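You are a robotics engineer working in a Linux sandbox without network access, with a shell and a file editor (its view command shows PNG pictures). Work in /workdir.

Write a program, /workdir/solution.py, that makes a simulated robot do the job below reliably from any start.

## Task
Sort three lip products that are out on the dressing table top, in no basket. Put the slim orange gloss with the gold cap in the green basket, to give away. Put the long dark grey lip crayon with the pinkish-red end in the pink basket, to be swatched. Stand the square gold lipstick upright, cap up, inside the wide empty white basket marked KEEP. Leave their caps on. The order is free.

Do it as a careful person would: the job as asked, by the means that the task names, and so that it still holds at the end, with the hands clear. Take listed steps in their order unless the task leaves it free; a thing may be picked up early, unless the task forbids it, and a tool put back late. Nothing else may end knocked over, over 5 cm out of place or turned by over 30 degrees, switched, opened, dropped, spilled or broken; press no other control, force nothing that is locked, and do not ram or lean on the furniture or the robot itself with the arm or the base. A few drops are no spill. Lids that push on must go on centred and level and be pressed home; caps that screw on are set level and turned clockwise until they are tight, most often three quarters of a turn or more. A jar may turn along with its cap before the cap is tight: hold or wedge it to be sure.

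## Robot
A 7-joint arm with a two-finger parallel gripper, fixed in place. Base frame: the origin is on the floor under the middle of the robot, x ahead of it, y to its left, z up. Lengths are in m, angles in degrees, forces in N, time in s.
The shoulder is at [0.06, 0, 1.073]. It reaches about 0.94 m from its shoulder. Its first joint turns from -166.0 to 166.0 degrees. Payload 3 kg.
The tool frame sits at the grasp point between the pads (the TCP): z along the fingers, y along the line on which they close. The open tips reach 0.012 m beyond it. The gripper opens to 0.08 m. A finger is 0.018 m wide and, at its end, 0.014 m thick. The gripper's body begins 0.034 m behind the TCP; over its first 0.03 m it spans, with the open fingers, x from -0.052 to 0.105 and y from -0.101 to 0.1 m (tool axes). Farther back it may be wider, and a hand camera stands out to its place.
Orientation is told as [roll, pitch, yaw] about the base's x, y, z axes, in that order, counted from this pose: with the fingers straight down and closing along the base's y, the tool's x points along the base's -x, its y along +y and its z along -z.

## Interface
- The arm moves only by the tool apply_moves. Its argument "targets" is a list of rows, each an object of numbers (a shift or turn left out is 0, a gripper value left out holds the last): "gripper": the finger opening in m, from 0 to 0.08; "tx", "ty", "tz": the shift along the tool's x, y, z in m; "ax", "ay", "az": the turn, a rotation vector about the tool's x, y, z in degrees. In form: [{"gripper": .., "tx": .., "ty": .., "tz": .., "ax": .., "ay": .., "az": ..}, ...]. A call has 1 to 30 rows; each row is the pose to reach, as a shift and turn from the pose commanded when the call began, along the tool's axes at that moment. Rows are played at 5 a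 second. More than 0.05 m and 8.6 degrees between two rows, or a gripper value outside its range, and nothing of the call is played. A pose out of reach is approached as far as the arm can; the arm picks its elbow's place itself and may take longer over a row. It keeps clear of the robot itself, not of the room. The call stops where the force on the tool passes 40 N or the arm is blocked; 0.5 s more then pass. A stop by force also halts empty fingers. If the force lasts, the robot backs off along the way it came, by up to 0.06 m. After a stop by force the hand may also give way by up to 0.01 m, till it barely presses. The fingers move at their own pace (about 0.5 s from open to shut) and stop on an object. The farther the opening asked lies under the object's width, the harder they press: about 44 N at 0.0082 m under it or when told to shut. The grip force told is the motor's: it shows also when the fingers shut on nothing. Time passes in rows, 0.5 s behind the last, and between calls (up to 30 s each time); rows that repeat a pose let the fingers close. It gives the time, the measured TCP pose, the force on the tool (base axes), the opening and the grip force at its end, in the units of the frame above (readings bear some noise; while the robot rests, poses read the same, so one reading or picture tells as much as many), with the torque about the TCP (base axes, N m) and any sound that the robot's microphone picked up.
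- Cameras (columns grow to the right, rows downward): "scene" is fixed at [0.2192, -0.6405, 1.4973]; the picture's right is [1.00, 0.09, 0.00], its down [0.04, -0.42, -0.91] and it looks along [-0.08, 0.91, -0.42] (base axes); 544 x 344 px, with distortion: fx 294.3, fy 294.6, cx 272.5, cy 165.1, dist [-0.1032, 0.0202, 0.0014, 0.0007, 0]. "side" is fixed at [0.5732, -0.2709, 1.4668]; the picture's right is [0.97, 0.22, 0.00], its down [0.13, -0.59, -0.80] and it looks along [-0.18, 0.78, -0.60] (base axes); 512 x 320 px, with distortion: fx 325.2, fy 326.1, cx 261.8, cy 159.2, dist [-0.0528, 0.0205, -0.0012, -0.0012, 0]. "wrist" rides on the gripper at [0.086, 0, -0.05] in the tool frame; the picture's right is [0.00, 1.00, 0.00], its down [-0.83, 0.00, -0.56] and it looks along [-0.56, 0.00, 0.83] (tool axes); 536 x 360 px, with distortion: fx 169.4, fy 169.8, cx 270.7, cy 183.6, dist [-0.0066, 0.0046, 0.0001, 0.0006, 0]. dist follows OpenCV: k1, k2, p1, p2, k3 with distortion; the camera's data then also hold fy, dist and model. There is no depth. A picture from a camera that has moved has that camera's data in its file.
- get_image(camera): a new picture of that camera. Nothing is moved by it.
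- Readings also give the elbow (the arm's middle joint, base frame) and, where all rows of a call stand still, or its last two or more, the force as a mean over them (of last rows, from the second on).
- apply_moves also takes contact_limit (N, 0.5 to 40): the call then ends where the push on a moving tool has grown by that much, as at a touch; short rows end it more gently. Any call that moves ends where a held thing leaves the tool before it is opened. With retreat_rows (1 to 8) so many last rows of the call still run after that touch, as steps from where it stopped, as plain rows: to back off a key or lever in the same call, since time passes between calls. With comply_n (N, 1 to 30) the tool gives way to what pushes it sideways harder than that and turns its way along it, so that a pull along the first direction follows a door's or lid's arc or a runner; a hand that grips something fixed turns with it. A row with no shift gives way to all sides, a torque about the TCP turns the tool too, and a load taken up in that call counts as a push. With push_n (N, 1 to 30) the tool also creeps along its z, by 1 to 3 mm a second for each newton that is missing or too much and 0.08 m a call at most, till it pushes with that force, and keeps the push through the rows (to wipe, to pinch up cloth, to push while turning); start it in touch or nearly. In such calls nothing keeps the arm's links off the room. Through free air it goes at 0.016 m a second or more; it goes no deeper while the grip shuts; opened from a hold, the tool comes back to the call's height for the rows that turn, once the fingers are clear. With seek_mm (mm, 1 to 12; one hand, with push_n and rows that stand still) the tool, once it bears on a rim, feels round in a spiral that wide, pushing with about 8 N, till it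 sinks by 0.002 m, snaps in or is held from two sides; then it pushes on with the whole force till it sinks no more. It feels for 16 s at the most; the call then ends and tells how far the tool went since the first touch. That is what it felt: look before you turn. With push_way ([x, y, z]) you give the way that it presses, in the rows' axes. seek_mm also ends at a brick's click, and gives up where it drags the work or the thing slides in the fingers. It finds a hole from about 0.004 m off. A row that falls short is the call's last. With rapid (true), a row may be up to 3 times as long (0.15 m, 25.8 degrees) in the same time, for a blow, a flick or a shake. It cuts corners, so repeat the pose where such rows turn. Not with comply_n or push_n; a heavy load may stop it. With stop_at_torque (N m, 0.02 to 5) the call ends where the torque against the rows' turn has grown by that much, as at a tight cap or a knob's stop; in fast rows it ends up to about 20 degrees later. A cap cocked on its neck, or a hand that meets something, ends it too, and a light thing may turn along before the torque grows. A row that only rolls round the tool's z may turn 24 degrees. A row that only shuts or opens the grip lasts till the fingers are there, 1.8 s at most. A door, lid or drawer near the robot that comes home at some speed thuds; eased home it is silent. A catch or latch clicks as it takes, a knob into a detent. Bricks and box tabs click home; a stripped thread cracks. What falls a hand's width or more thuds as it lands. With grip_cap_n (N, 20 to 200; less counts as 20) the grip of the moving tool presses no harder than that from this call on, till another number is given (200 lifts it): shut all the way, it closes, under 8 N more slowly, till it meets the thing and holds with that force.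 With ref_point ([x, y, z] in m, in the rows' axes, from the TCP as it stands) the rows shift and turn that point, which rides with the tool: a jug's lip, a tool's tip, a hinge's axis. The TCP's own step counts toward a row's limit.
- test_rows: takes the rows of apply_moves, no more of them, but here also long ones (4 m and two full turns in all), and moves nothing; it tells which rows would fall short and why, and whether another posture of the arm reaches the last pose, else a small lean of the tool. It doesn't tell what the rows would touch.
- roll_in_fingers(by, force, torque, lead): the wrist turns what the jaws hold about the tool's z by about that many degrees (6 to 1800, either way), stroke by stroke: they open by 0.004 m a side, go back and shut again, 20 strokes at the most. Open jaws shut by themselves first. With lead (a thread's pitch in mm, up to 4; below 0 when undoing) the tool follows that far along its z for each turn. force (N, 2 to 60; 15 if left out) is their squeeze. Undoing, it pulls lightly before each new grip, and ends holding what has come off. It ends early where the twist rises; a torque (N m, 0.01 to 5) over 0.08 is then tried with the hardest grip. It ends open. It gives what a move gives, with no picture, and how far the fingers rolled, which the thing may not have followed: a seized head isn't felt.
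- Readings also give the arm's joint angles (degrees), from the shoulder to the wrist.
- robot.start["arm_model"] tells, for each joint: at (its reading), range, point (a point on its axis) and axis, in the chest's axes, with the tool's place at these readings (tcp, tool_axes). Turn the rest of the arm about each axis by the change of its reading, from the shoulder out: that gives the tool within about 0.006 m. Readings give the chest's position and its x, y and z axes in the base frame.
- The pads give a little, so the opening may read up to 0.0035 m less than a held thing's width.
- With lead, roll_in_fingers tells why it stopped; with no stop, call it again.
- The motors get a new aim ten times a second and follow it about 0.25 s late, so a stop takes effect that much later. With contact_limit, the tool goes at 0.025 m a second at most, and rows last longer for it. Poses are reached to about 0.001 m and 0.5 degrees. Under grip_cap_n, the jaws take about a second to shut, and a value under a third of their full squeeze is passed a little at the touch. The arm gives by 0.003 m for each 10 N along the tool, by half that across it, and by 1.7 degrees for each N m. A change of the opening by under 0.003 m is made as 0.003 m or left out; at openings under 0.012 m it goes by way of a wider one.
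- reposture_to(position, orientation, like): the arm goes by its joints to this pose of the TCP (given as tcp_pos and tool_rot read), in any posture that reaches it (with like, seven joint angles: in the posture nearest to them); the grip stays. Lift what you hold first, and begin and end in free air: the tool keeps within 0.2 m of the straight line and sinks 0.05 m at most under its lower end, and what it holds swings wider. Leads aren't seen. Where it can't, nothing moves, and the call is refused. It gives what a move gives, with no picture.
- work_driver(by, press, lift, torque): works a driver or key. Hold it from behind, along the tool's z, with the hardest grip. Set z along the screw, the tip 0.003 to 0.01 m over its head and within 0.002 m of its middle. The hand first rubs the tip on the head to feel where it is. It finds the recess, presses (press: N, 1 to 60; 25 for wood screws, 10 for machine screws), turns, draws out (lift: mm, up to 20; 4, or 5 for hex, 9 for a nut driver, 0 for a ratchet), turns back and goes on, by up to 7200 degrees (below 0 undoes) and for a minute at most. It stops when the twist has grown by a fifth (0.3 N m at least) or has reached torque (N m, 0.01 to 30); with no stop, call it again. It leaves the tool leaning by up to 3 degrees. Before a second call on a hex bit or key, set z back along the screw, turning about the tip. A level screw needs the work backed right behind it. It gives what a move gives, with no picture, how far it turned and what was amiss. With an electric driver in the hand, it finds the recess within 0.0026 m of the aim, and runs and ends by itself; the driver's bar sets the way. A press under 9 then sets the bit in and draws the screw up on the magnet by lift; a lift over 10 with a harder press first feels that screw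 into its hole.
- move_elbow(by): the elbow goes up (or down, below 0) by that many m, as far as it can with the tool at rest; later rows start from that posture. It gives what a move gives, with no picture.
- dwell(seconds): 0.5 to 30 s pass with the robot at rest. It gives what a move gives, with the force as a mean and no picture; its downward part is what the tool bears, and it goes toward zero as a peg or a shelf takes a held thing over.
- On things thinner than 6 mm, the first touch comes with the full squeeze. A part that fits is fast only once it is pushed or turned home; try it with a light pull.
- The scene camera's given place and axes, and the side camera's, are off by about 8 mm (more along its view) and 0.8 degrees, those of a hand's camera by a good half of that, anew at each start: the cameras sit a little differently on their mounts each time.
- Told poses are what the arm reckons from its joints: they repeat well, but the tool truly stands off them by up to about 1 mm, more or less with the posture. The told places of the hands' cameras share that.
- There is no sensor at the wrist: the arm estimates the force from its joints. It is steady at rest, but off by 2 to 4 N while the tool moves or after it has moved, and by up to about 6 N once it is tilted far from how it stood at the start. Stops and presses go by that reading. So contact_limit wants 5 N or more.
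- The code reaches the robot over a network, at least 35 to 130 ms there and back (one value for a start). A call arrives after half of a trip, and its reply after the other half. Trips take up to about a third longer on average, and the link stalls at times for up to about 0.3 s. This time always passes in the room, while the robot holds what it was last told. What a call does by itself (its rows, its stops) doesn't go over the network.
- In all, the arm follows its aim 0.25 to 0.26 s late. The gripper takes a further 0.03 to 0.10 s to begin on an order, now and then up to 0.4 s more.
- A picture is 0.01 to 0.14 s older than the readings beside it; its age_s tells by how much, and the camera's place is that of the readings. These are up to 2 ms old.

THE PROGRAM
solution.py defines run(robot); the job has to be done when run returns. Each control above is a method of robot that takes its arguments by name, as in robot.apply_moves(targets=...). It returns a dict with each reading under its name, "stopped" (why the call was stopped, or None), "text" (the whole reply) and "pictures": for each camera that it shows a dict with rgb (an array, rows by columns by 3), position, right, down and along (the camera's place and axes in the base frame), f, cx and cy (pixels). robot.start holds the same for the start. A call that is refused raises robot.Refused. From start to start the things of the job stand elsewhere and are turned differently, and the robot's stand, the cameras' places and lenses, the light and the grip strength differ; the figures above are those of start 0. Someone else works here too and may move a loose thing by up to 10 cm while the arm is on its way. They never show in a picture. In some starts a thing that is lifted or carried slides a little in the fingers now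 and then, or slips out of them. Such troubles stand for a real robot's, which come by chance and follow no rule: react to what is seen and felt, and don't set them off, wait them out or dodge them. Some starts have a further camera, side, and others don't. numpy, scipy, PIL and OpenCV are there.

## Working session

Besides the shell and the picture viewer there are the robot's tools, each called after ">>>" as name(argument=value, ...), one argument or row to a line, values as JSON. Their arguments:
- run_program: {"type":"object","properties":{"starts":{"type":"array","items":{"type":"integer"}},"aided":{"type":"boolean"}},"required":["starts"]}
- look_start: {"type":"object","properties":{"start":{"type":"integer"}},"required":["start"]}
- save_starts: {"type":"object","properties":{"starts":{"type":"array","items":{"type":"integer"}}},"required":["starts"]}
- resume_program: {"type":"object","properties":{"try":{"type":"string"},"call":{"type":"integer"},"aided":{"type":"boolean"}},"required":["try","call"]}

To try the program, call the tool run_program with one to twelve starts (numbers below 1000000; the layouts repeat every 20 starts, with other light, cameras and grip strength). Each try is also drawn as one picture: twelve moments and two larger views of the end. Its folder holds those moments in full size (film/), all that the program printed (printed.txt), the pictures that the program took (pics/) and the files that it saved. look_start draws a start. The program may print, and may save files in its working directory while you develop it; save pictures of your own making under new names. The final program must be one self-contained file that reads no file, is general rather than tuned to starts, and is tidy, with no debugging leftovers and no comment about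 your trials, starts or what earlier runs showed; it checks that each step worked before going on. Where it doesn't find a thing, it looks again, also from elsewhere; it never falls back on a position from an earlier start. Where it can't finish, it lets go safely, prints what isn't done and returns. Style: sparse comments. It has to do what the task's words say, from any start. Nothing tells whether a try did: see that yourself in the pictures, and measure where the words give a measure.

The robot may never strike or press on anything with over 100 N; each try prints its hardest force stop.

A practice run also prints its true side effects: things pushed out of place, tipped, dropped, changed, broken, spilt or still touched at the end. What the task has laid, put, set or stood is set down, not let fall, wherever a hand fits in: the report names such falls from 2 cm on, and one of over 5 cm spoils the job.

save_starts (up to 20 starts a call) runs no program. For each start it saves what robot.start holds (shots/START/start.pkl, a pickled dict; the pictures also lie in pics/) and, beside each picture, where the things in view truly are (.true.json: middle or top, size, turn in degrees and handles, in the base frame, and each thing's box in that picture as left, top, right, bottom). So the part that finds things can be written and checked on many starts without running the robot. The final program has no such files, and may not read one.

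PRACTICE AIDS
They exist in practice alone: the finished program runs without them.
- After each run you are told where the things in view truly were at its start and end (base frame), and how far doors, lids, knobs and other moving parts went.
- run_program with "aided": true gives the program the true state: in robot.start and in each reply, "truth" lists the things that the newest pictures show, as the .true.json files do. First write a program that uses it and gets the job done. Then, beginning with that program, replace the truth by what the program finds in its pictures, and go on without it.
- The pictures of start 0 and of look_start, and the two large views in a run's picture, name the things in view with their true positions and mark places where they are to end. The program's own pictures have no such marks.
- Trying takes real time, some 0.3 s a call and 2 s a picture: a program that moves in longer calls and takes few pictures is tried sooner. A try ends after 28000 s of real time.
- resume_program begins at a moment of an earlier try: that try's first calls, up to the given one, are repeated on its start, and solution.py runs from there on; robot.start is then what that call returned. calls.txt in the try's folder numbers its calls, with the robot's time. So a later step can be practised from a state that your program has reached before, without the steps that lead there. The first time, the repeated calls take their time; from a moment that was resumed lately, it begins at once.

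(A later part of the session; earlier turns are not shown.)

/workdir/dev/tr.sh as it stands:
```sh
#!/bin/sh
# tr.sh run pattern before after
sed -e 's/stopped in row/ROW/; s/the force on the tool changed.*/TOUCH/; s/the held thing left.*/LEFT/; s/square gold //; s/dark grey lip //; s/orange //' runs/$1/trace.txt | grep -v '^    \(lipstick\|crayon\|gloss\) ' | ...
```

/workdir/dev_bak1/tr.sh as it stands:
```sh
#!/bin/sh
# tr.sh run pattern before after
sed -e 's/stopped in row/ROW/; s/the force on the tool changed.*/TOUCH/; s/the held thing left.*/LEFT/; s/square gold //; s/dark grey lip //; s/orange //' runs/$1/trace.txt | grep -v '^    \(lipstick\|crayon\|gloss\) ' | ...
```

>>> run_program(
  starts=[60,62,66,69,73,75],
  aided=true,
)

```text
start 60: the program ran to its end; ended at 243 s after 110 calls; force stops 0; side effects: none; picture: runs/015_start60/film.png
truly, at the start (base frame, m): lip gloss middle [0.259, 0.653, 0.757], turned -47.0 degrees; give away basket top [0.696, 0.327, 0.752], turned 19.0 degrees; lip crayon middle [0.345, 0.6, 0.757], turned -45.0 degrees; to swatch basket top [-0.019, 0.881, 0.752], turned 120.0 degrees; square lipstick middle [0.389, 0.502, 0.765], turned -45.0 degrees; keep basket top [0.529, 0.671, 0.752], turned -45.0 degrees
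truly, at the end (base frame, m): lip gloss middle [0.259, 0.653, 0.757], turned -47.0 degrees; give away basket top [0.696, 0.327, 0.752], turned 19.0 degrees; lip crayon middle [0.345, 0.6, 0.757], turned -45.0 degrees; to swatch basket top [-0.019, 0.881, 0.752], turned 120.0 degrees; square lipstick middle [0.551, 0.695, 0.768], turned -45.0 degrees; keep basket top [0.53, 0.672, 0.752], turned -45.0 degrees; give away basket middle [0.696, 0.327, 0.778], turned 19.0 degrees; lip crayon cap middle [0.373, 0.628, 0.757], turned -45.0 degrees; square lipstick cap middle [0.551, 0.695, 0.811], turned -45.0 degrees; keep basket middle [0.53, 0.672, 0.778], turned -45.0 degrees
truly, parts that move: lipstick carton flap turns from 0 (shut) to 170 (open) degrees: -0 at the start, -0 to -0 on the way, -0 at the end; lipstick carton flap turns from 0 (shut) to 170 (open) degrees: -0 at the start, -0 to -0 on the way, -0 at the end; parcel scale tare button slides from 0 (shut) to 2 (open) mm: -0 at the start, -0 to -0 on the way, -0 at the end; cooler door turns from 0 (shut) to 115 (open) degrees: 0 at the start, 0 to 0 on the way, 0 at the end; right unit top drawer slides from 0 (shut) to 400 (open) mm: 0 at the start, 0 to 0 on the way, 0 at the end; lipstick carton flap turns from 0 (shut) to 170 (open) degrees: -0 at the start, -0 to -0 on the way, -0 at the end; make-up remover spray trigger turns from 0 (shut) to 20 (open) degrees: -0 at the start, -0 to -0 on the way, -0 at the end
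The square gold lipstick: TEST drop at 0.2.
The square gold lipstick: as it is held, it can't be set down in its basket.
The square gold lipstick: as it is held, it can't be set down in its basket.  cpu 67

start 62: the program ran to its end; ended at 150 s after 68 calls; force stops 0; side effects: none; picture: runs/015_start62/film.png
truly, at the start (base frame, m): lip gloss middle [0.365, 0.618, 0.757], turned -47.0 degrees; give away basket top [0.645, 0.246, 0.752], turned 138.0 degrees; lip crayon middle [0.452, 0.565, 0.757], turned -45.0 degrees; to swatch basket top [0.168, 0.759, 0.752], turned -31.0 degrees; square lipstick middle [0.495, 0.467, 0.765], turned -45.0 degrees; keep basket top [0.635, 0.635, 0.752], turned -45.0 degrees
truly, at the end (base frame, m): lip gloss middle [0.365, 0.618, 0.757], turned -47.0 degrees; give away basket top [0.645, 0.246, 0.752], turned 138.0 degrees; lip crayon middle [0.452, 0.565, 0.757], turned -45.0 degrees; to swatch basket top [0.168, 0.759, 0.752], turned -31.0 degrees; square lipstick middle [0.605, 0.608, 0.768], turned -105.0 degrees; keep basket top [0.635, 0.635, 0.752], turned -45.0 degrees; give away basket middle [0.645, 0.246, 0.778], turned 138.0 degrees; lip crayon cap middle [0.479, 0.592, 0.757], turned -45.0 degrees; square lipstick cap middle [0.605, 0.608, 0.811], turned -105.0 degrees; lip gloss wand cap middle [0.38, 0.632, 0.757], turned -47.0 degrees
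truly, parts that move: lipstick carton flap turns from 0 (shut) to 170 (open) degrees: -0 at the start, -0 to -0 on the way, -0 at the end; lipstick carton flap turns from 0 (shut) to 170 (open) degrees: -0 at the start, -0 to -0 on the way, -0 at the end; parcel scale tare button slides from 0 (shut) to 2 (open) mm: -0 at the start, -0 to -0 on the way, -0 at the end; cooler door turns from 0 (shut) to 115 (open) degrees: 0 at the start, 0 to 0 on the way, 0 at the end; right unit top drawer slides from 0 (shut) to 400 (open) mm: 0 at the start, 0 to 0 on the way, 0 at the end; make-up remover spray trigger turns from 0 (shut) to 20 (open) degrees: -0 at the start, -0 to -0 on the way, -0 at the end
The square gold lipstick: the arm did not reach its pose.  cpu 47

start 66: the program ran to its end; ended at 642 s after 313 calls; force stops 0; side effects: gold lipstick tipped; gold lipstick was dropped, not set down; picture: runs/015_start66/film.png
truly, at the start (base frame, m): lip gloss middle [0.259, 0.583, 0.757], turned -47.0 degrees; give away basket top [0.661, 0.268, 0.752], turned 18.0 degrees; lip crayon middle [0.346, 0.529, 0.757], turned -45.0 degrees; to swatch basket top [0.093, 0.677, 0.752], turned 119.0 degrees; square lipstick middle [0.389, 0.431, 0.765], turned -45.0 degrees; keep basket top [0.529, 0.6, 0.752], turned -45.0 degrees; square lipstick cap middle [0.389, 0.431, 0.809], turned -45.0 degrees; lip crayon cap middle [0.373, 0.557, 0.757], turned -45.0 degrees; lip gloss wand cap middle [0.274, 0.596, 0.757], turned -47.0 degrees; keep basket middle [0.529, 0.6, 0.778], turned -45.0 degrees; give away basket middle [0.661, 0.268, 0.778], turned 18.0 degrees
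truly, at the end (base frame, m): lip gloss middle [0.259, 0.583, 0.757], turned -47.0 degrees; give away basket top [0.661, 0.268, 0.752], turned 18.0 degrees; lip crayon middle [0.346, 0.529, 0.757], turned -45.0 degrees; to swatch basket top [0.093, 0.677, 0.752], turned 119.0 degrees; square lipstick middle [0.522, 0.563, 0.771], turned -37.0 degrees; keep basket top [0.528, 0.598, 0.752], turned -45.0 degrees; square lipstick cap middle [0.505, 0.536, 0.799], turned -37.0 degrees; lip crayon cap middle [0.373, 0.557, 0.757], turned -45.0 degrees; give away basket middle [0.661, 0.268, 0.778], turned 18.0 degrees; keep basket middle [0.528, 0.598, 0.778], turned -45.0 degrees; lip gloss wand cap middle [0.274, 0.596, 0.757], turned -47.0 degrees
truly, parts that move: lipstick carton flap turns from 0 (shut) to 170 (open) degrees: -0 at the start, -0 to -0 on the way, -0 at the end; lipstick carton flap turns from 0 (shut) to 170 (open) degrees: -0 at the start, -0 to -0 on the way, -0 at the end; parcel scale tare button slides from 0 (shut) to 2 (open) mm: -0 at the start, -0 to -0 on the way, -0 at the end; cooler door turns from 0 (shut) to 115 (open) degrees: 0 at the start, 0 to 0 on the way, 0 at the end; right unit top drawer slides from 0 (shut) to 400 (open) mm: 0 at the start, 0 to 0 on the way, 0 at the end; make-up remover spray trigger turns from 0 (shut) to 20 (open) degrees: -0 at the start, -0 to -0 on the way, -0 at the end; lipstick twist barrel turns from 0 (shut) to 360 (open) degrees: -0 at the start, -0 to -0 on the way, -0 at the end
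The square gold lipstick: the arm did not reach its pose.
The square gold lipstick: it is not where it was.
The square gold lipstick: it or its basket is nowhere to be seen.
The square gold lipstick: it or its basket is nowhere to be seen.
The square gold lipstick: it or its basket is nowhere to be seen.
The square gold lipstick: it or its basket is nowhere to be seen.
The square gold lipstick: it or its basket is nowhere to be seen.
The square gold lipstick: it or its basket is nowhere to be seen.
The square gold lipstick: it or its basket is nowhere to be seen.
Not done: the square gold lipstick is not in the white basket as asked (it or its basket is nowhere to be seen).  cpu 231

start 69: the program ran to its end; ended at 201 s after 92 calls; force stops 0; side effects: none; picture: runs/015_start69/film.png
truly, at the start (base frame, m): lip gloss middle [0.365, 0.618, 0.757], turned -47.0 degrees; give away basket top [0.747, 0.22, 0.752], turned 65.0 degrees; lip crayon middle [0.452, 0.565, 0.757], turned -45.0 degrees; to swatch basket top [0.149, 0.767, 0.752], turned -1.0 degrees; square lipstick middle [0.495, 0.467, 0.765], turned -45.0 degrees; keep basket top [0.674, 0.523, 0.752], turned 113.0 degrees
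truly, at the end (base frame, m): lip gloss middle [0.365, 0.618, 0.757], turned -47.0 degrees; give away basket top [0.747, 0.22, 0.752], turned 65.0 degrees; lip crayon middle [0.452, 0.565, 0.757], turned -45.0 degrees; to swatch basket top [0.149, 0.767, 0.752], turned -1.0 degrees; square lipstick middle [0.709, 0.536, 0.768], turned 23.0 degrees; keep basket top [0.672, 0.523, 0.752], turned 113.0 degrees; lip crayon cap middle [0.479, 0.592, 0.757], turned -45.0 degrees; lip gloss wand cap middle [0.38, 0.632, 0.757], turned -47.0 degrees; keep basket middle [0.672, 0.523, 0.778], turned 113.0 degrees; square lipstick cap middle [0.709, 0.536, 0.811], turned 23.0 degrees
truly, parts that move: lipstick carton flap turns from 0 (shut) to 170 (open) degrees: -0 at the start, -0 to -0 on the way, -0 at the end; lipstick carton flap turns from 0 (shut) to 170 (open) degrees: -0 at the start, -0 to -0 on the way, -0 at the end; parcel scale tare button slides from 0 (shut) to 2 (open) mm: -0 at the start, -0 to -0 on the way, -0 at the end; cooler door turns from 0 (shut) to 115 (open) degrees: 0 at the start, 0 to 0 on the way, 0 at the end; right unit top drawer slides from 0 (shut) to 400 (open) mm: 0 at the start, 0 to 0 on the way, 0 at the end; make-up remover spray trigger turns from 0 (shut) to 20 (open) degrees: -0 at the start, -0 to -0 on the way, -0 at the end
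The square gold lipstick: TEST drop at 0.0.
The square gold lipstick: as it is held, it can't be set down in its basket.  cpu 53

start 73: the program ran to its end; ended at 150 s after 69 calls; force stops 0; side effects: none; picture: runs/015_start73/film.png
truly, at the start (base frame, m): lip gloss middle [0.259, 0.653, 0.757], turned -47.0 degrees; give away basket top [0.52, 0.411, 0.752], turned -68.0 degrees; lip crayon middle [0.345, 0.6, 0.757], turned -45.0 degrees; to swatch basket top [-0.005, 0.871, 0.752], turned 130.0 degrees; square lipstick middle [0.389, 0.502, 0.765], turned -45.0 degrees; keep basket top [0.529, 0.671, 0.752], turned -45.0 degrees; square lipstick cap middle [0.389, 0.502, 0.809], turned -45.0 degrees; give away basket middle [0.52, 0.411, 0.778], turned -68.0 degrees
truly, at the end (base frame, m): lip gloss middle [0.259, 0.653, 0.757], turned -47.0 degrees; give away basket top [0.52, 0.411, 0.752], turned -68.0 degrees; lip crayon middle [0.345, 0.6, 0.757], turned -45.0 degrees; to swatch basket top [-0.005, 0.871, 0.752], turned 130.0 degrees; square lipstick middle [0.494, 0.677, 0.768], turned 60.0 degrees; keep basket top [0.529, 0.671, 0.752], turned -45.0 degrees; give away basket middle [0.52, 0.411, 0.778], turned -68.0 degrees; lip crayon cap middle [0.373, 0.628, 0.757], turned -45.0 degrees; square lipstick cap middle [0.494, 0.677, 0.811], turned 60.0 degrees; keep basket middle [0.529, 0.671, 0.778], turned -45.0 degrees
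truly, parts that move: cooler door turns from 0 (shut) to 115 (open) degrees: 0 at the start, 0 to 0 on the way, 0 at the end; right unit top drawer slides from 0 (shut) to 400 (open) mm: 0 at the start, 0 to 0 on the way, 0 at the end; parcel scale tare button slides from 0 (shut) to 2 (open) mm: -0 at the start, -0 to -0 on the way, -0 at the end; lipstick carton flap turns from 0 (shut) to 170 (open) degrees: -0 at the start, -0 to -0 on the way, -0 at the end; lipstick carton flap turns from 0 (shut) to 170 (open) degrees: -0 at the start, -0 to -0 on the way, -0 at the end; lipstick twist barrel turns from 0 (shut) to 360 (open) degrees: -0 at the start, -0 to -0 on the way, -0 at the end; lipstick carton flap turns from 0 (shut) to 170 (open) degrees: -0 at the start, -0 to -0 on the way, -0 at the end; make-up remover spray trigger turns from 0 (shut) to 20 (open) degrees: -0 at the start, -0 to -0 on the way, -0 at the end
The square gold lipstick: TEST drop at 0.0.  cpu 47

start 75: the program ran to its end; ended at 251 s after 114 calls; force stops 0; side effects: none; picture: runs/015_start75/film.png
truly, at the start (base frame, m): lip gloss middle [0.259, 0.583, 0.757], turned -47.0 degrees; give away basket top [0.503, 0.279, 0.752], turned -97.0 degrees; lip crayon middle [0.346, 0.529, 0.757], turned -45.0 degrees; to swatch basket top [0.095, 0.682, 0.752], turned -23.0 degrees; square lipstick middle [0.389, 0.431, 0.765], turned -45.0 degrees; keep basket top [0.529, 0.6, 0.752], turned -45.0 degrees; square lipstick cap middle [0.389, 0.431, 0.809], turned -45.0 degrees; give away basket middle [0.503, 0.279, 0.778], turned -97.0 degrees; lip crayon cap middle [0.373, 0.557, 0.757], turned -45.0 degrees
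truly, at the end (base frame, m): lip gloss middle [0.259, 0.583, 0.757], turned -47.0 degrees; give away basket top [0.503, 0.279, 0.752], turned -97.0 degrees; lip crayon middle [0.346, 0.529, 0.757], turned -45.0 degrees; to swatch basket top [0.095, 0.682, 0.752], turned -23.0 degrees; square lipstick middle [0.55, 0.621, 0.768], turned 135.0 degrees; keep basket top [0.529, 0.6, 0.752], turned -45.0 degrees; give away basket middle [0.503, 0.279, 0.778], turned -97.0 degrees; lip crayon cap middle [0.373, 0.557, 0.757], turned -45.0 degrees; square lipstick cap middle [0.55, 0.621, 0.811], turned 135.0 degrees; keep basket middle [0.529, 0.6, 0.778], turned -45.0 degrees; lip gloss wand cap middle [0.274, 0.596, 0.757], turned -47.0 degrees
truly, parts that move: cooler door turns from 0 (shut) to 115 (open) degrees: 0 at the start, 0 to 0 on the way, 0 at the end; right unit top drawer slides from 0 (shut) to 400 (open) mm: 0 at the start, 0 to 0 on the way, 0 at the end; parcel scale tare button slides from 0 (shut) to 2 (open) mm: -0 at the start, -0 to -0 on the way, -0 at the end; lipstick carton flap turns from 0 (shut) to 170 (open) degrees: -0 at the start, -0 to -0 on the way, -0 at the end; lipstick carton flap turns from 0 (shut) to 170 (open) degrees: -0 at the start, -0 to -0 on the way, -0 at the end; lipstick carton flap turns from 0 (shut) to 170 (open) degrees: -0 at the start, -0 to -0 on the way, -0 at the end; lipstick twist barrel turns from 0 (shut) to 360 (open) degrees: -0 at the start, -0 to -0 on the way, -0 at the end; lipstick twist barrel turns from 0 (shut) to 360 (open) degrees: -0 at the start, -0 to -0 on the way, -0 at the end
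The square gold lipstick: TEST drop at 0.0.
The square gold lipstick: as it is held, it can't be set down in its basket.
The square gold lipstick: as it is held, it can't be set down in its basket.  cpu 70
```

```bash
cd /workdir; for s in 60 75; do echo == $s; dev/tr.sh 015_start$s 'TEST' 0 200 | grep -v 'picture\|seam\|^--' | grep -v 'apply [0-9]*  t.*w 0.0\(8\|79\)' | cut -c1-112 | sed 's/ F \[[^]]*\]//' | head -56; done
```

```text
== 60
The lipstick: TEST drop at 0.2.
>> recover lipstick
>> let_go 
33 apply 1  t=80.1 [0.413, 0.5336, 0.9514] [16.0, -2.8, 133.8] w 0.012  
>> relocate lipstick
  TRUE square lipstick [0.428, 0.548, 0.76] -47.0 90
>> take lipstick
41 apply 1  t=91.5 [0.4096, 0.529, 0.9106] [-0.1, 0.1, 26.4] w 0.052  
42 apply 4  t=92.9 [0.4477, 0.5675, 0.8734] [-0.1, -8.9, 43.9] w 0.052  
45 apply 1  t=95.5 [0.4479, 0.5684, 0.8741] [-0.1, -8.9, 43.7] w 0.052  
46 apply 4 8 t=99.7 [0.4488, 0.5679, 0.7819] [0.2, -9.3, 43.7] w 0.052  
47 apply 20 5 t=103.5 [0.4479, 0.568, 0.7637] [0.0, -8.9, 43.3] w 0.052 ROW 16: TOUCH
48 apply 8 5 t=104.9 [0.4479, 0.5681, 0.7637] [0.0, -8.9, 43.3] w 0.052 ROW 5: TOUCH
49 apply 1  t=106.7 [0.4479, 0.5682, 0.7637] [0.0, -8.9, 43.7] w 0.019  
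>> deliver lipstick
The lipstick: as it is held, it can't be set down in its basket.
>> recover lipstick
>> put_back
50 apply 4  t=116.5 [0.448, 0.5674, 0.8727] [-0.3, -8.9, 43.8] w 0.0 ROW 4: LEFT
>> let_go 
51 apply 1  t=117.4 [0.4482, 0.5676, 0.873] [-0.3, -9.0, 43.8] w 0.012  
>> relocate lipstick
  TRUE square lipstick [0.427, 0.537, 0.76] -49.0 90
>> take lipstick
59 apply 1  t=128.1 [0.4477, 0.5673, 0.9104] [0.1, 0.0, 100.6] w 0.052  
60 apply 10  t=130.6 [0.448, 0.5562, 0.8741] [0.1, -9.0, 41.0] w 0.052  
63 apply 1  t=133.3 [0.4479, 0.5561, 0.8736] [0.0, -8.9, 41.1] w 0.052  
64 apply 4 8 t=137.6 [0.4478, 0.5571, 0.7816] [0.0, -8.9, 41.1] w 0.052  
65 apply 20 5 t=141.3 [0.4491, 0.5559, 0.7639] [0.3, -9.3, 40.6] w 0.052 ROW 16: TOUCH
66 apply 8 5 t=142.8 [0.4475, 0.5565, 0.7635] [0.0, -8.8, 41.2] w 0.052 ROW 5: TOUCH
67 apply 1  t=144.6 [0.4471, 0.557, 0.7638] [-0.3, -9.1, 41.2] w 0.019  
>> deliver lipstick
The lipstick: as it is held, it can't be set down in its basket.
>> recover lipstick
>> put_back
68 apply 4  t=154.2 [0.447, 0.5564, 0.8733] [-0.3, -9.0, 41.2] w 0.019  
69 apply 23  t=159.4 [0.3871, 0.5048, 0.8742] [-0.3, -9.1, -160.3] w 0.019  
70 apply 4 8 t=163.6 [0.3877, 0.5041, 0.7818] [-0.3, -9.1, -159.9] w 0.019  
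71 apply 23 5 t=167.6 [0.3873, 0.505, 0.764] [-0.3, -9.2, -160.4] w 0.019 ROW 17: TOUCH
72 apply 11 5 t=169.1 [0.3874, 0.5051, 0.764] [-0.3, -9.2, -160.4] w 0.019 ROW 5: TOUCH
>> let_go 
73 apply 1  t=170.0 [0.3873, 0.5051, 0.764] [0.0, -8.7, -160.4] w 0.0309  
74 apply 4  t=171.4 [0.3879, 0.5043, 0.8734] [-0.1, -8.7, -160.4] w 0.0309  
>> relocate lipstick
  TRUE square lipstick [0.414, 0.514, 0.76] 110.0 90
>> take lipstick
82 apply 1  t=184.3 [0.3875, 0.5049, 0.9099] [0.0, 0.0, 26.8] w 0.0517  
83 apply 4  t=185.6 [0.3739, 0.5017, 0.8746] [-0.2, -18.3, 20.0] w 0.0517  
86 apply 1  t=188.1 [0.3734, 0.5005, 0.8748] [0.1, -17.8, 20.0] w 0.0517  
87 apply 4 8 t=192.3 [0.3746, 0.5004, 0.7827] [0.1, -17.8, 20.0] w 0.0517  
88 apply 20 5 t=196.2 [0.373, 0.5009, 0.7645] [-0.2, -18.2, 20.1] w 0.0515 ROW 16: TOUCH
89 apply 8 5 t=197.6 [0.3734, 0.5007, 0.7644] [-0.1, -18.2, 20.2] w 0.0515 ROW 4: TOUCH
90 apply 1  t=199.5 [0.3742, 0.5006, 0.7645] [-0.1, -18.2, 20.2] w 0.019  
>> deliver lipstick
91 apply 4  t=200.9 [0.3743, 0.5001, 0.875] [-0.1, -18.1, 20.1] w 0.019  
92 apply 24  t=206.3 [0.4711, 0.6107, 0.9129] [-0.3, 32.0, 134.4] w 0.019  
== 75
The lipstick: TEST drop at 0.0.
>> recover lipstick
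>> let_go 
33 apply 1  t=79.2 [0.3871, 0.4338, 0.8987] [8.4, -14.6, 130.3] w 0.012  
>> relocate lipstick
  TRUE square lipstick [0.393, 0.393, 0.76] -178.0 90
>> take lipstick
41 apply 1  t=90.6 [0.3816, 0.4368, 0.9077] [0.1, -0.1, 23.5] w 0.052  
42 apply 10  t=93.2 [0.3944, 0.3652, 0.8708] [-0.1, -0.1, 92.2] w 0.052  
    confirm green 0.72 [0.0033 0.34  ]
45 apply 8  t=97.9 [0.3925, 0.3952, 0.8726] [0.3, 50.1, 92.5] w 0.052  
    confirm green 0.76 [0.0042 0.1215]
48 apply 1  t=100.8 [0.3926, 0.3942, 0.8723] [-0.3, 50.1, 91.3] w 0.052  
49 apply 3 8 t=104.9 [0.3916, 0.3934, 0.7857] [-0.3, 50.1, 91.3] w 0.052  
50 apply 20 5 t=109.7 [0.3923, 0.3933, 0.7646] [0.0, 49.6, 92.0] w 0.052 ROW 20: TOUCH
51 apply 4 5 t=110.8 [0.3924, 0.3932, 0.7647] [0.3, 50.0, 91.9] w 0.0517 ROW 3: TOUCH
52 apply 1  t=112.0 [0.3926, 0.3932, 0.7647] [0.3, 50.0, 91.9] w 0.0191  
>> deliver lipstick
The lipstick: as it is held, it can't be set down in its basket.
>> recover lipstick
>> put_back
53 apply 5  t=123.8 [0.3923, 0.393, 0.8872] [0.3, 50.0, 91.9] w 0.0191  
54 apply 14  t=125.3 [0.3809, 0.4066, 0.8865] [0.5, 48.7, 122.7] w 0.0 ROW 5: LEFT
>> let_go 
55 apply 1  t=126.3 [0.381, 0.4068, 0.8864] [0.4, 48.6, 122.7] w 0.012  
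>> relocate lipstick
  TRUE square lipstick [0.461, 0.445, 0.76] -10.0 90
>> take lipstick
63 apply 1  t=138.9 [0.3961, 0.3824, 0.9079] [0.2, 0.2, 18.6] w 0.052  
64 apply 11  t=141.9 [0.4585, 0.4329, 0.8718] [-0.1, 9.0, 80.9] w 0.052  
    confirm green 0.83 [0.0025 0.4576]
67 apply 1  t=144.8 [0.4584, 0.4338, 0.8717] [-0.1, 9.0, 80.8] w 0.052  
68 apply 4 8 t=149.1 [0.4586, 0.4334, 0.7795] [-0.1, 9.0, 80.3] w 0.052  
69 apply 20 5 t=152.6 [0.4588, 0.4331, 0.7633] [0.0, 8.9, 80.4] w 0.052 ROW 15: TOUCH
70 apply 10 5 t=154.2 [0.4585, 0.4332, 0.7633] [0.0, 9.0, 80.9] w 0.052 ROW 5: TOUCH
71 apply 1  t=155.7 [0.4586, 0.4332, 0.7633] [0.0, 9.0, 80.9] w 0.0191  
>> deliver lipstick
The lipstick: as it is held, it can't be set down in its basket.
>> recover lipstick
>> put_back
72 apply 4  t=165.3 [0.4581, 0.4329, 0.873] [0.1, 9.0, 80.9] w 0.0191  
73 apply 9  t=167.8 [0.4012, 0.4366, 0.8737] [0.0, 8.9, 20.2] w 0.0191  
74 apply 4 8 t=172.1 [0.4012, 0.4367, 0.7809] [0.0, 8.9, 19.8] w 0.0191  
75 apply 23 5 t=176.1 [0.401, 0.4366, 0.7635] [0.0, 8.9, 20.3] w 0.0191 ROW 17: TOUCH
76 apply 11 5 t=177.7 [0.4012, 0.4368, 0.7635] [0.0, 8.9, 20.3] w 0.0191 ROW 5: TOUCH
>> let_go 
77 apply 1  t=178.7 [0.4012, 0.4368, 0.7635] [0.0, 8.9, 20.3] w 0.0311  
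78 apply 4  t=180.2 [0.4012, 0.4369, 0.8714] [0.0, 8.8, 20.3] w 0.0311  
>> relocate lipstick
  TRUE square lipstick [0.413, 0.441, 0.76] -70.0 90
>> take lipstick
86 apply 1  t=190.6 [0.3885, 0.4311, 0.9085] [0.0, 0.1, 97.8] w 0.052  
87 apply 14  t=194.0 [0.3725, 0.4277, 0.8725] [0.2, -18.1, 20.6] w 0.052  
    confirm green 0.63 [0.0051 0.5832]
90 apply 1  t=197.2 [0.374, 0.4259, 0.8723] [0.2, -18.0, 20.7] w 0.052  
91 apply 4 8 t=201.5 [0.3743, 0.4266, 0.7803] [-0.3, -18.0, 20.8] w 0.052  
```

```bash
cd /workdir; ls runs/015_start60/film; dev/tr.sh 015_start60 'apply 24  t=206' 0 14 | cut -c1-120; dev/tr.sh 015_start66 'did not reach' 0 22 | head -40; grep -A12 'relocate' runs/015_start66/trace.txt | grep 'lipstick -\?[0-9]' | head -5
```

```text
00_0s.png
01_13s.png
02_58s.png
03_71s.png
04_81s.png
05_100s.png
06_116s.png
07_138s.png
08_164s.png
09_184s.png
10_223s.png
11_243s.png
92 apply 24  t=206.3 [0.4711, 0.6107, 0.9129] [-0.3, 32.0, 134.4] F [-1.0, 0.7, -1.2] w 0.019  
93 apply 19  t=210.7 [0.5494, 0.6959, 0.9171] [-0.2, 71.9, -134.7] F [-1.3, -0.3, 1.0] w 0.019  
  TRUE square lipstick [0.553, 0.699, 0.875] -45.0 0
95 picture 16
    held 0.59 0.68 [-0.0032  5.6778  0.0014]
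    confirm white 0.52 [0.0052 0.4763]
96 apply 1  t=213.6 [0.5467, 0.6907, 0.9171] [-0.2, 71.9, -135.3] F [-2.0, 1.2, 1.9] w 0.019  
97 apply 4 8 t=217.7 [0.546, 0.6914, 0.8269] [0.5, 71.4, -134.7] F [-2.5, 0.2, 3.0] w 0.019  
98 apply 24 5 t=221.5 [0.5476, 0.6912, 0.8102] [-0.4, 71.8, -136.0] F [-1.3, -0.6, 3.9] w 0.019 ROW 16: TOUCH
99 apply 17 5 t=223.2 [0.5471, 0.6913, 0.8102] [-0.4, 71.8, -135.5] F [-1.0, 1.0, 3.1] w 0.019 ROW 6: TOUCH
>> let_go 
100 apply 1  t=224.2 [0.547, 0.6906, 0.8095] [-0.4, 71.8, -135.5] F [-1.2, 1.2, 2.4] w 0.0499  
101 apply 3  t=225.3 [0.5464, 0.6901, 0.8967] [-0.3, 71.7, -135.4] F [-0.9, 0.1, 1.6] w 0.0499  
>> relocate lipstick
102 apply 1  t=226.3 [0.5466, 0.6904, 0.8969] [-0.3, 71.8, -135.4] F [-0.2, 0.4, 0.6] w 0.0798  
The lipstick: the arm did not reach its pose.
>> recover lipstick
>> let_go 
32 apply 1  t=80.4 [0.5268, 0.5979, 0.9217] [9.8, 13.5, 133.0] F [0.5, 0.1, 0.1] w 0.0718  
>> relocate lipstick
33 apply 1  t=81.4 [0.5269, 0.5979, 0.9217] [9.8, 13.5, 133.0] F [0.5, 0.1, 0.1] w 0.0798  
34 apply 8  t=83.7 [0.5187, 0.5809, 0.9088] [-0.1, -0.1, 96.7] F [0.0, 0.8, -0.2] w 0.0798  
  TRUE square lipstick [0.522, 0.563, 0.771] -37.0 49
  TRUE keep basket [0.528, 0.598, 0.778] -45.0 0
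36 picture 7
37 apply 11  t=87.8 [0.5177, 0.5812, 0.9103] [0.0, 0.0, 21.5] F [0.6, 0.2, -1.3] w 0.0798  
39 picture 8
    seam [[0.018, 0.01], [0.012, 0.006]]
    seam [[0.015, 0.021], [0.006, 0.024]]
>> relocate lipstick
40 apply 1  t=90.9 [0.5178, 0.5811, 0.9102] [0.0, 0.0, 21.7] F [0.7, 0.1, -1.4] w 0.0798  
41 apply 2  t=92.1 [0.4989, 0.5241, 0.9095] [0.1, -0.1, 20.2] F [0.9, 0.8, 0.3] w 0.0798  
43 picture 9
44 apply 11  t=96.5 [0.4993, 0.5246, 0.9092] [0.0, -0.1, 95.0] F [1.6, -0.6, 0.0] w 0.0798  
46 picture 10
    seam [[0.085, 0.025], [0.004, 0.012]]
    seam [[0.023, 0.106], [0.008, 0.014]]
The lipstick: it is not where it was.
    square gold lipstick 0.18 0.73 False [ 0.524  0.534 84.   ]
    square gold lipstick 0.19 0.77 False [ 0.501  0.548 48.   ]
    square gold lipstick 0.2 0.76 True [ 0.506  0.539 84.   ]
    square gold lipstick -0.07 0.85 False [ 0.528  0.546 84.   ]
    square gold lipstick -0.01 0.89 True [ 0.506  0.54  48.   ]
```

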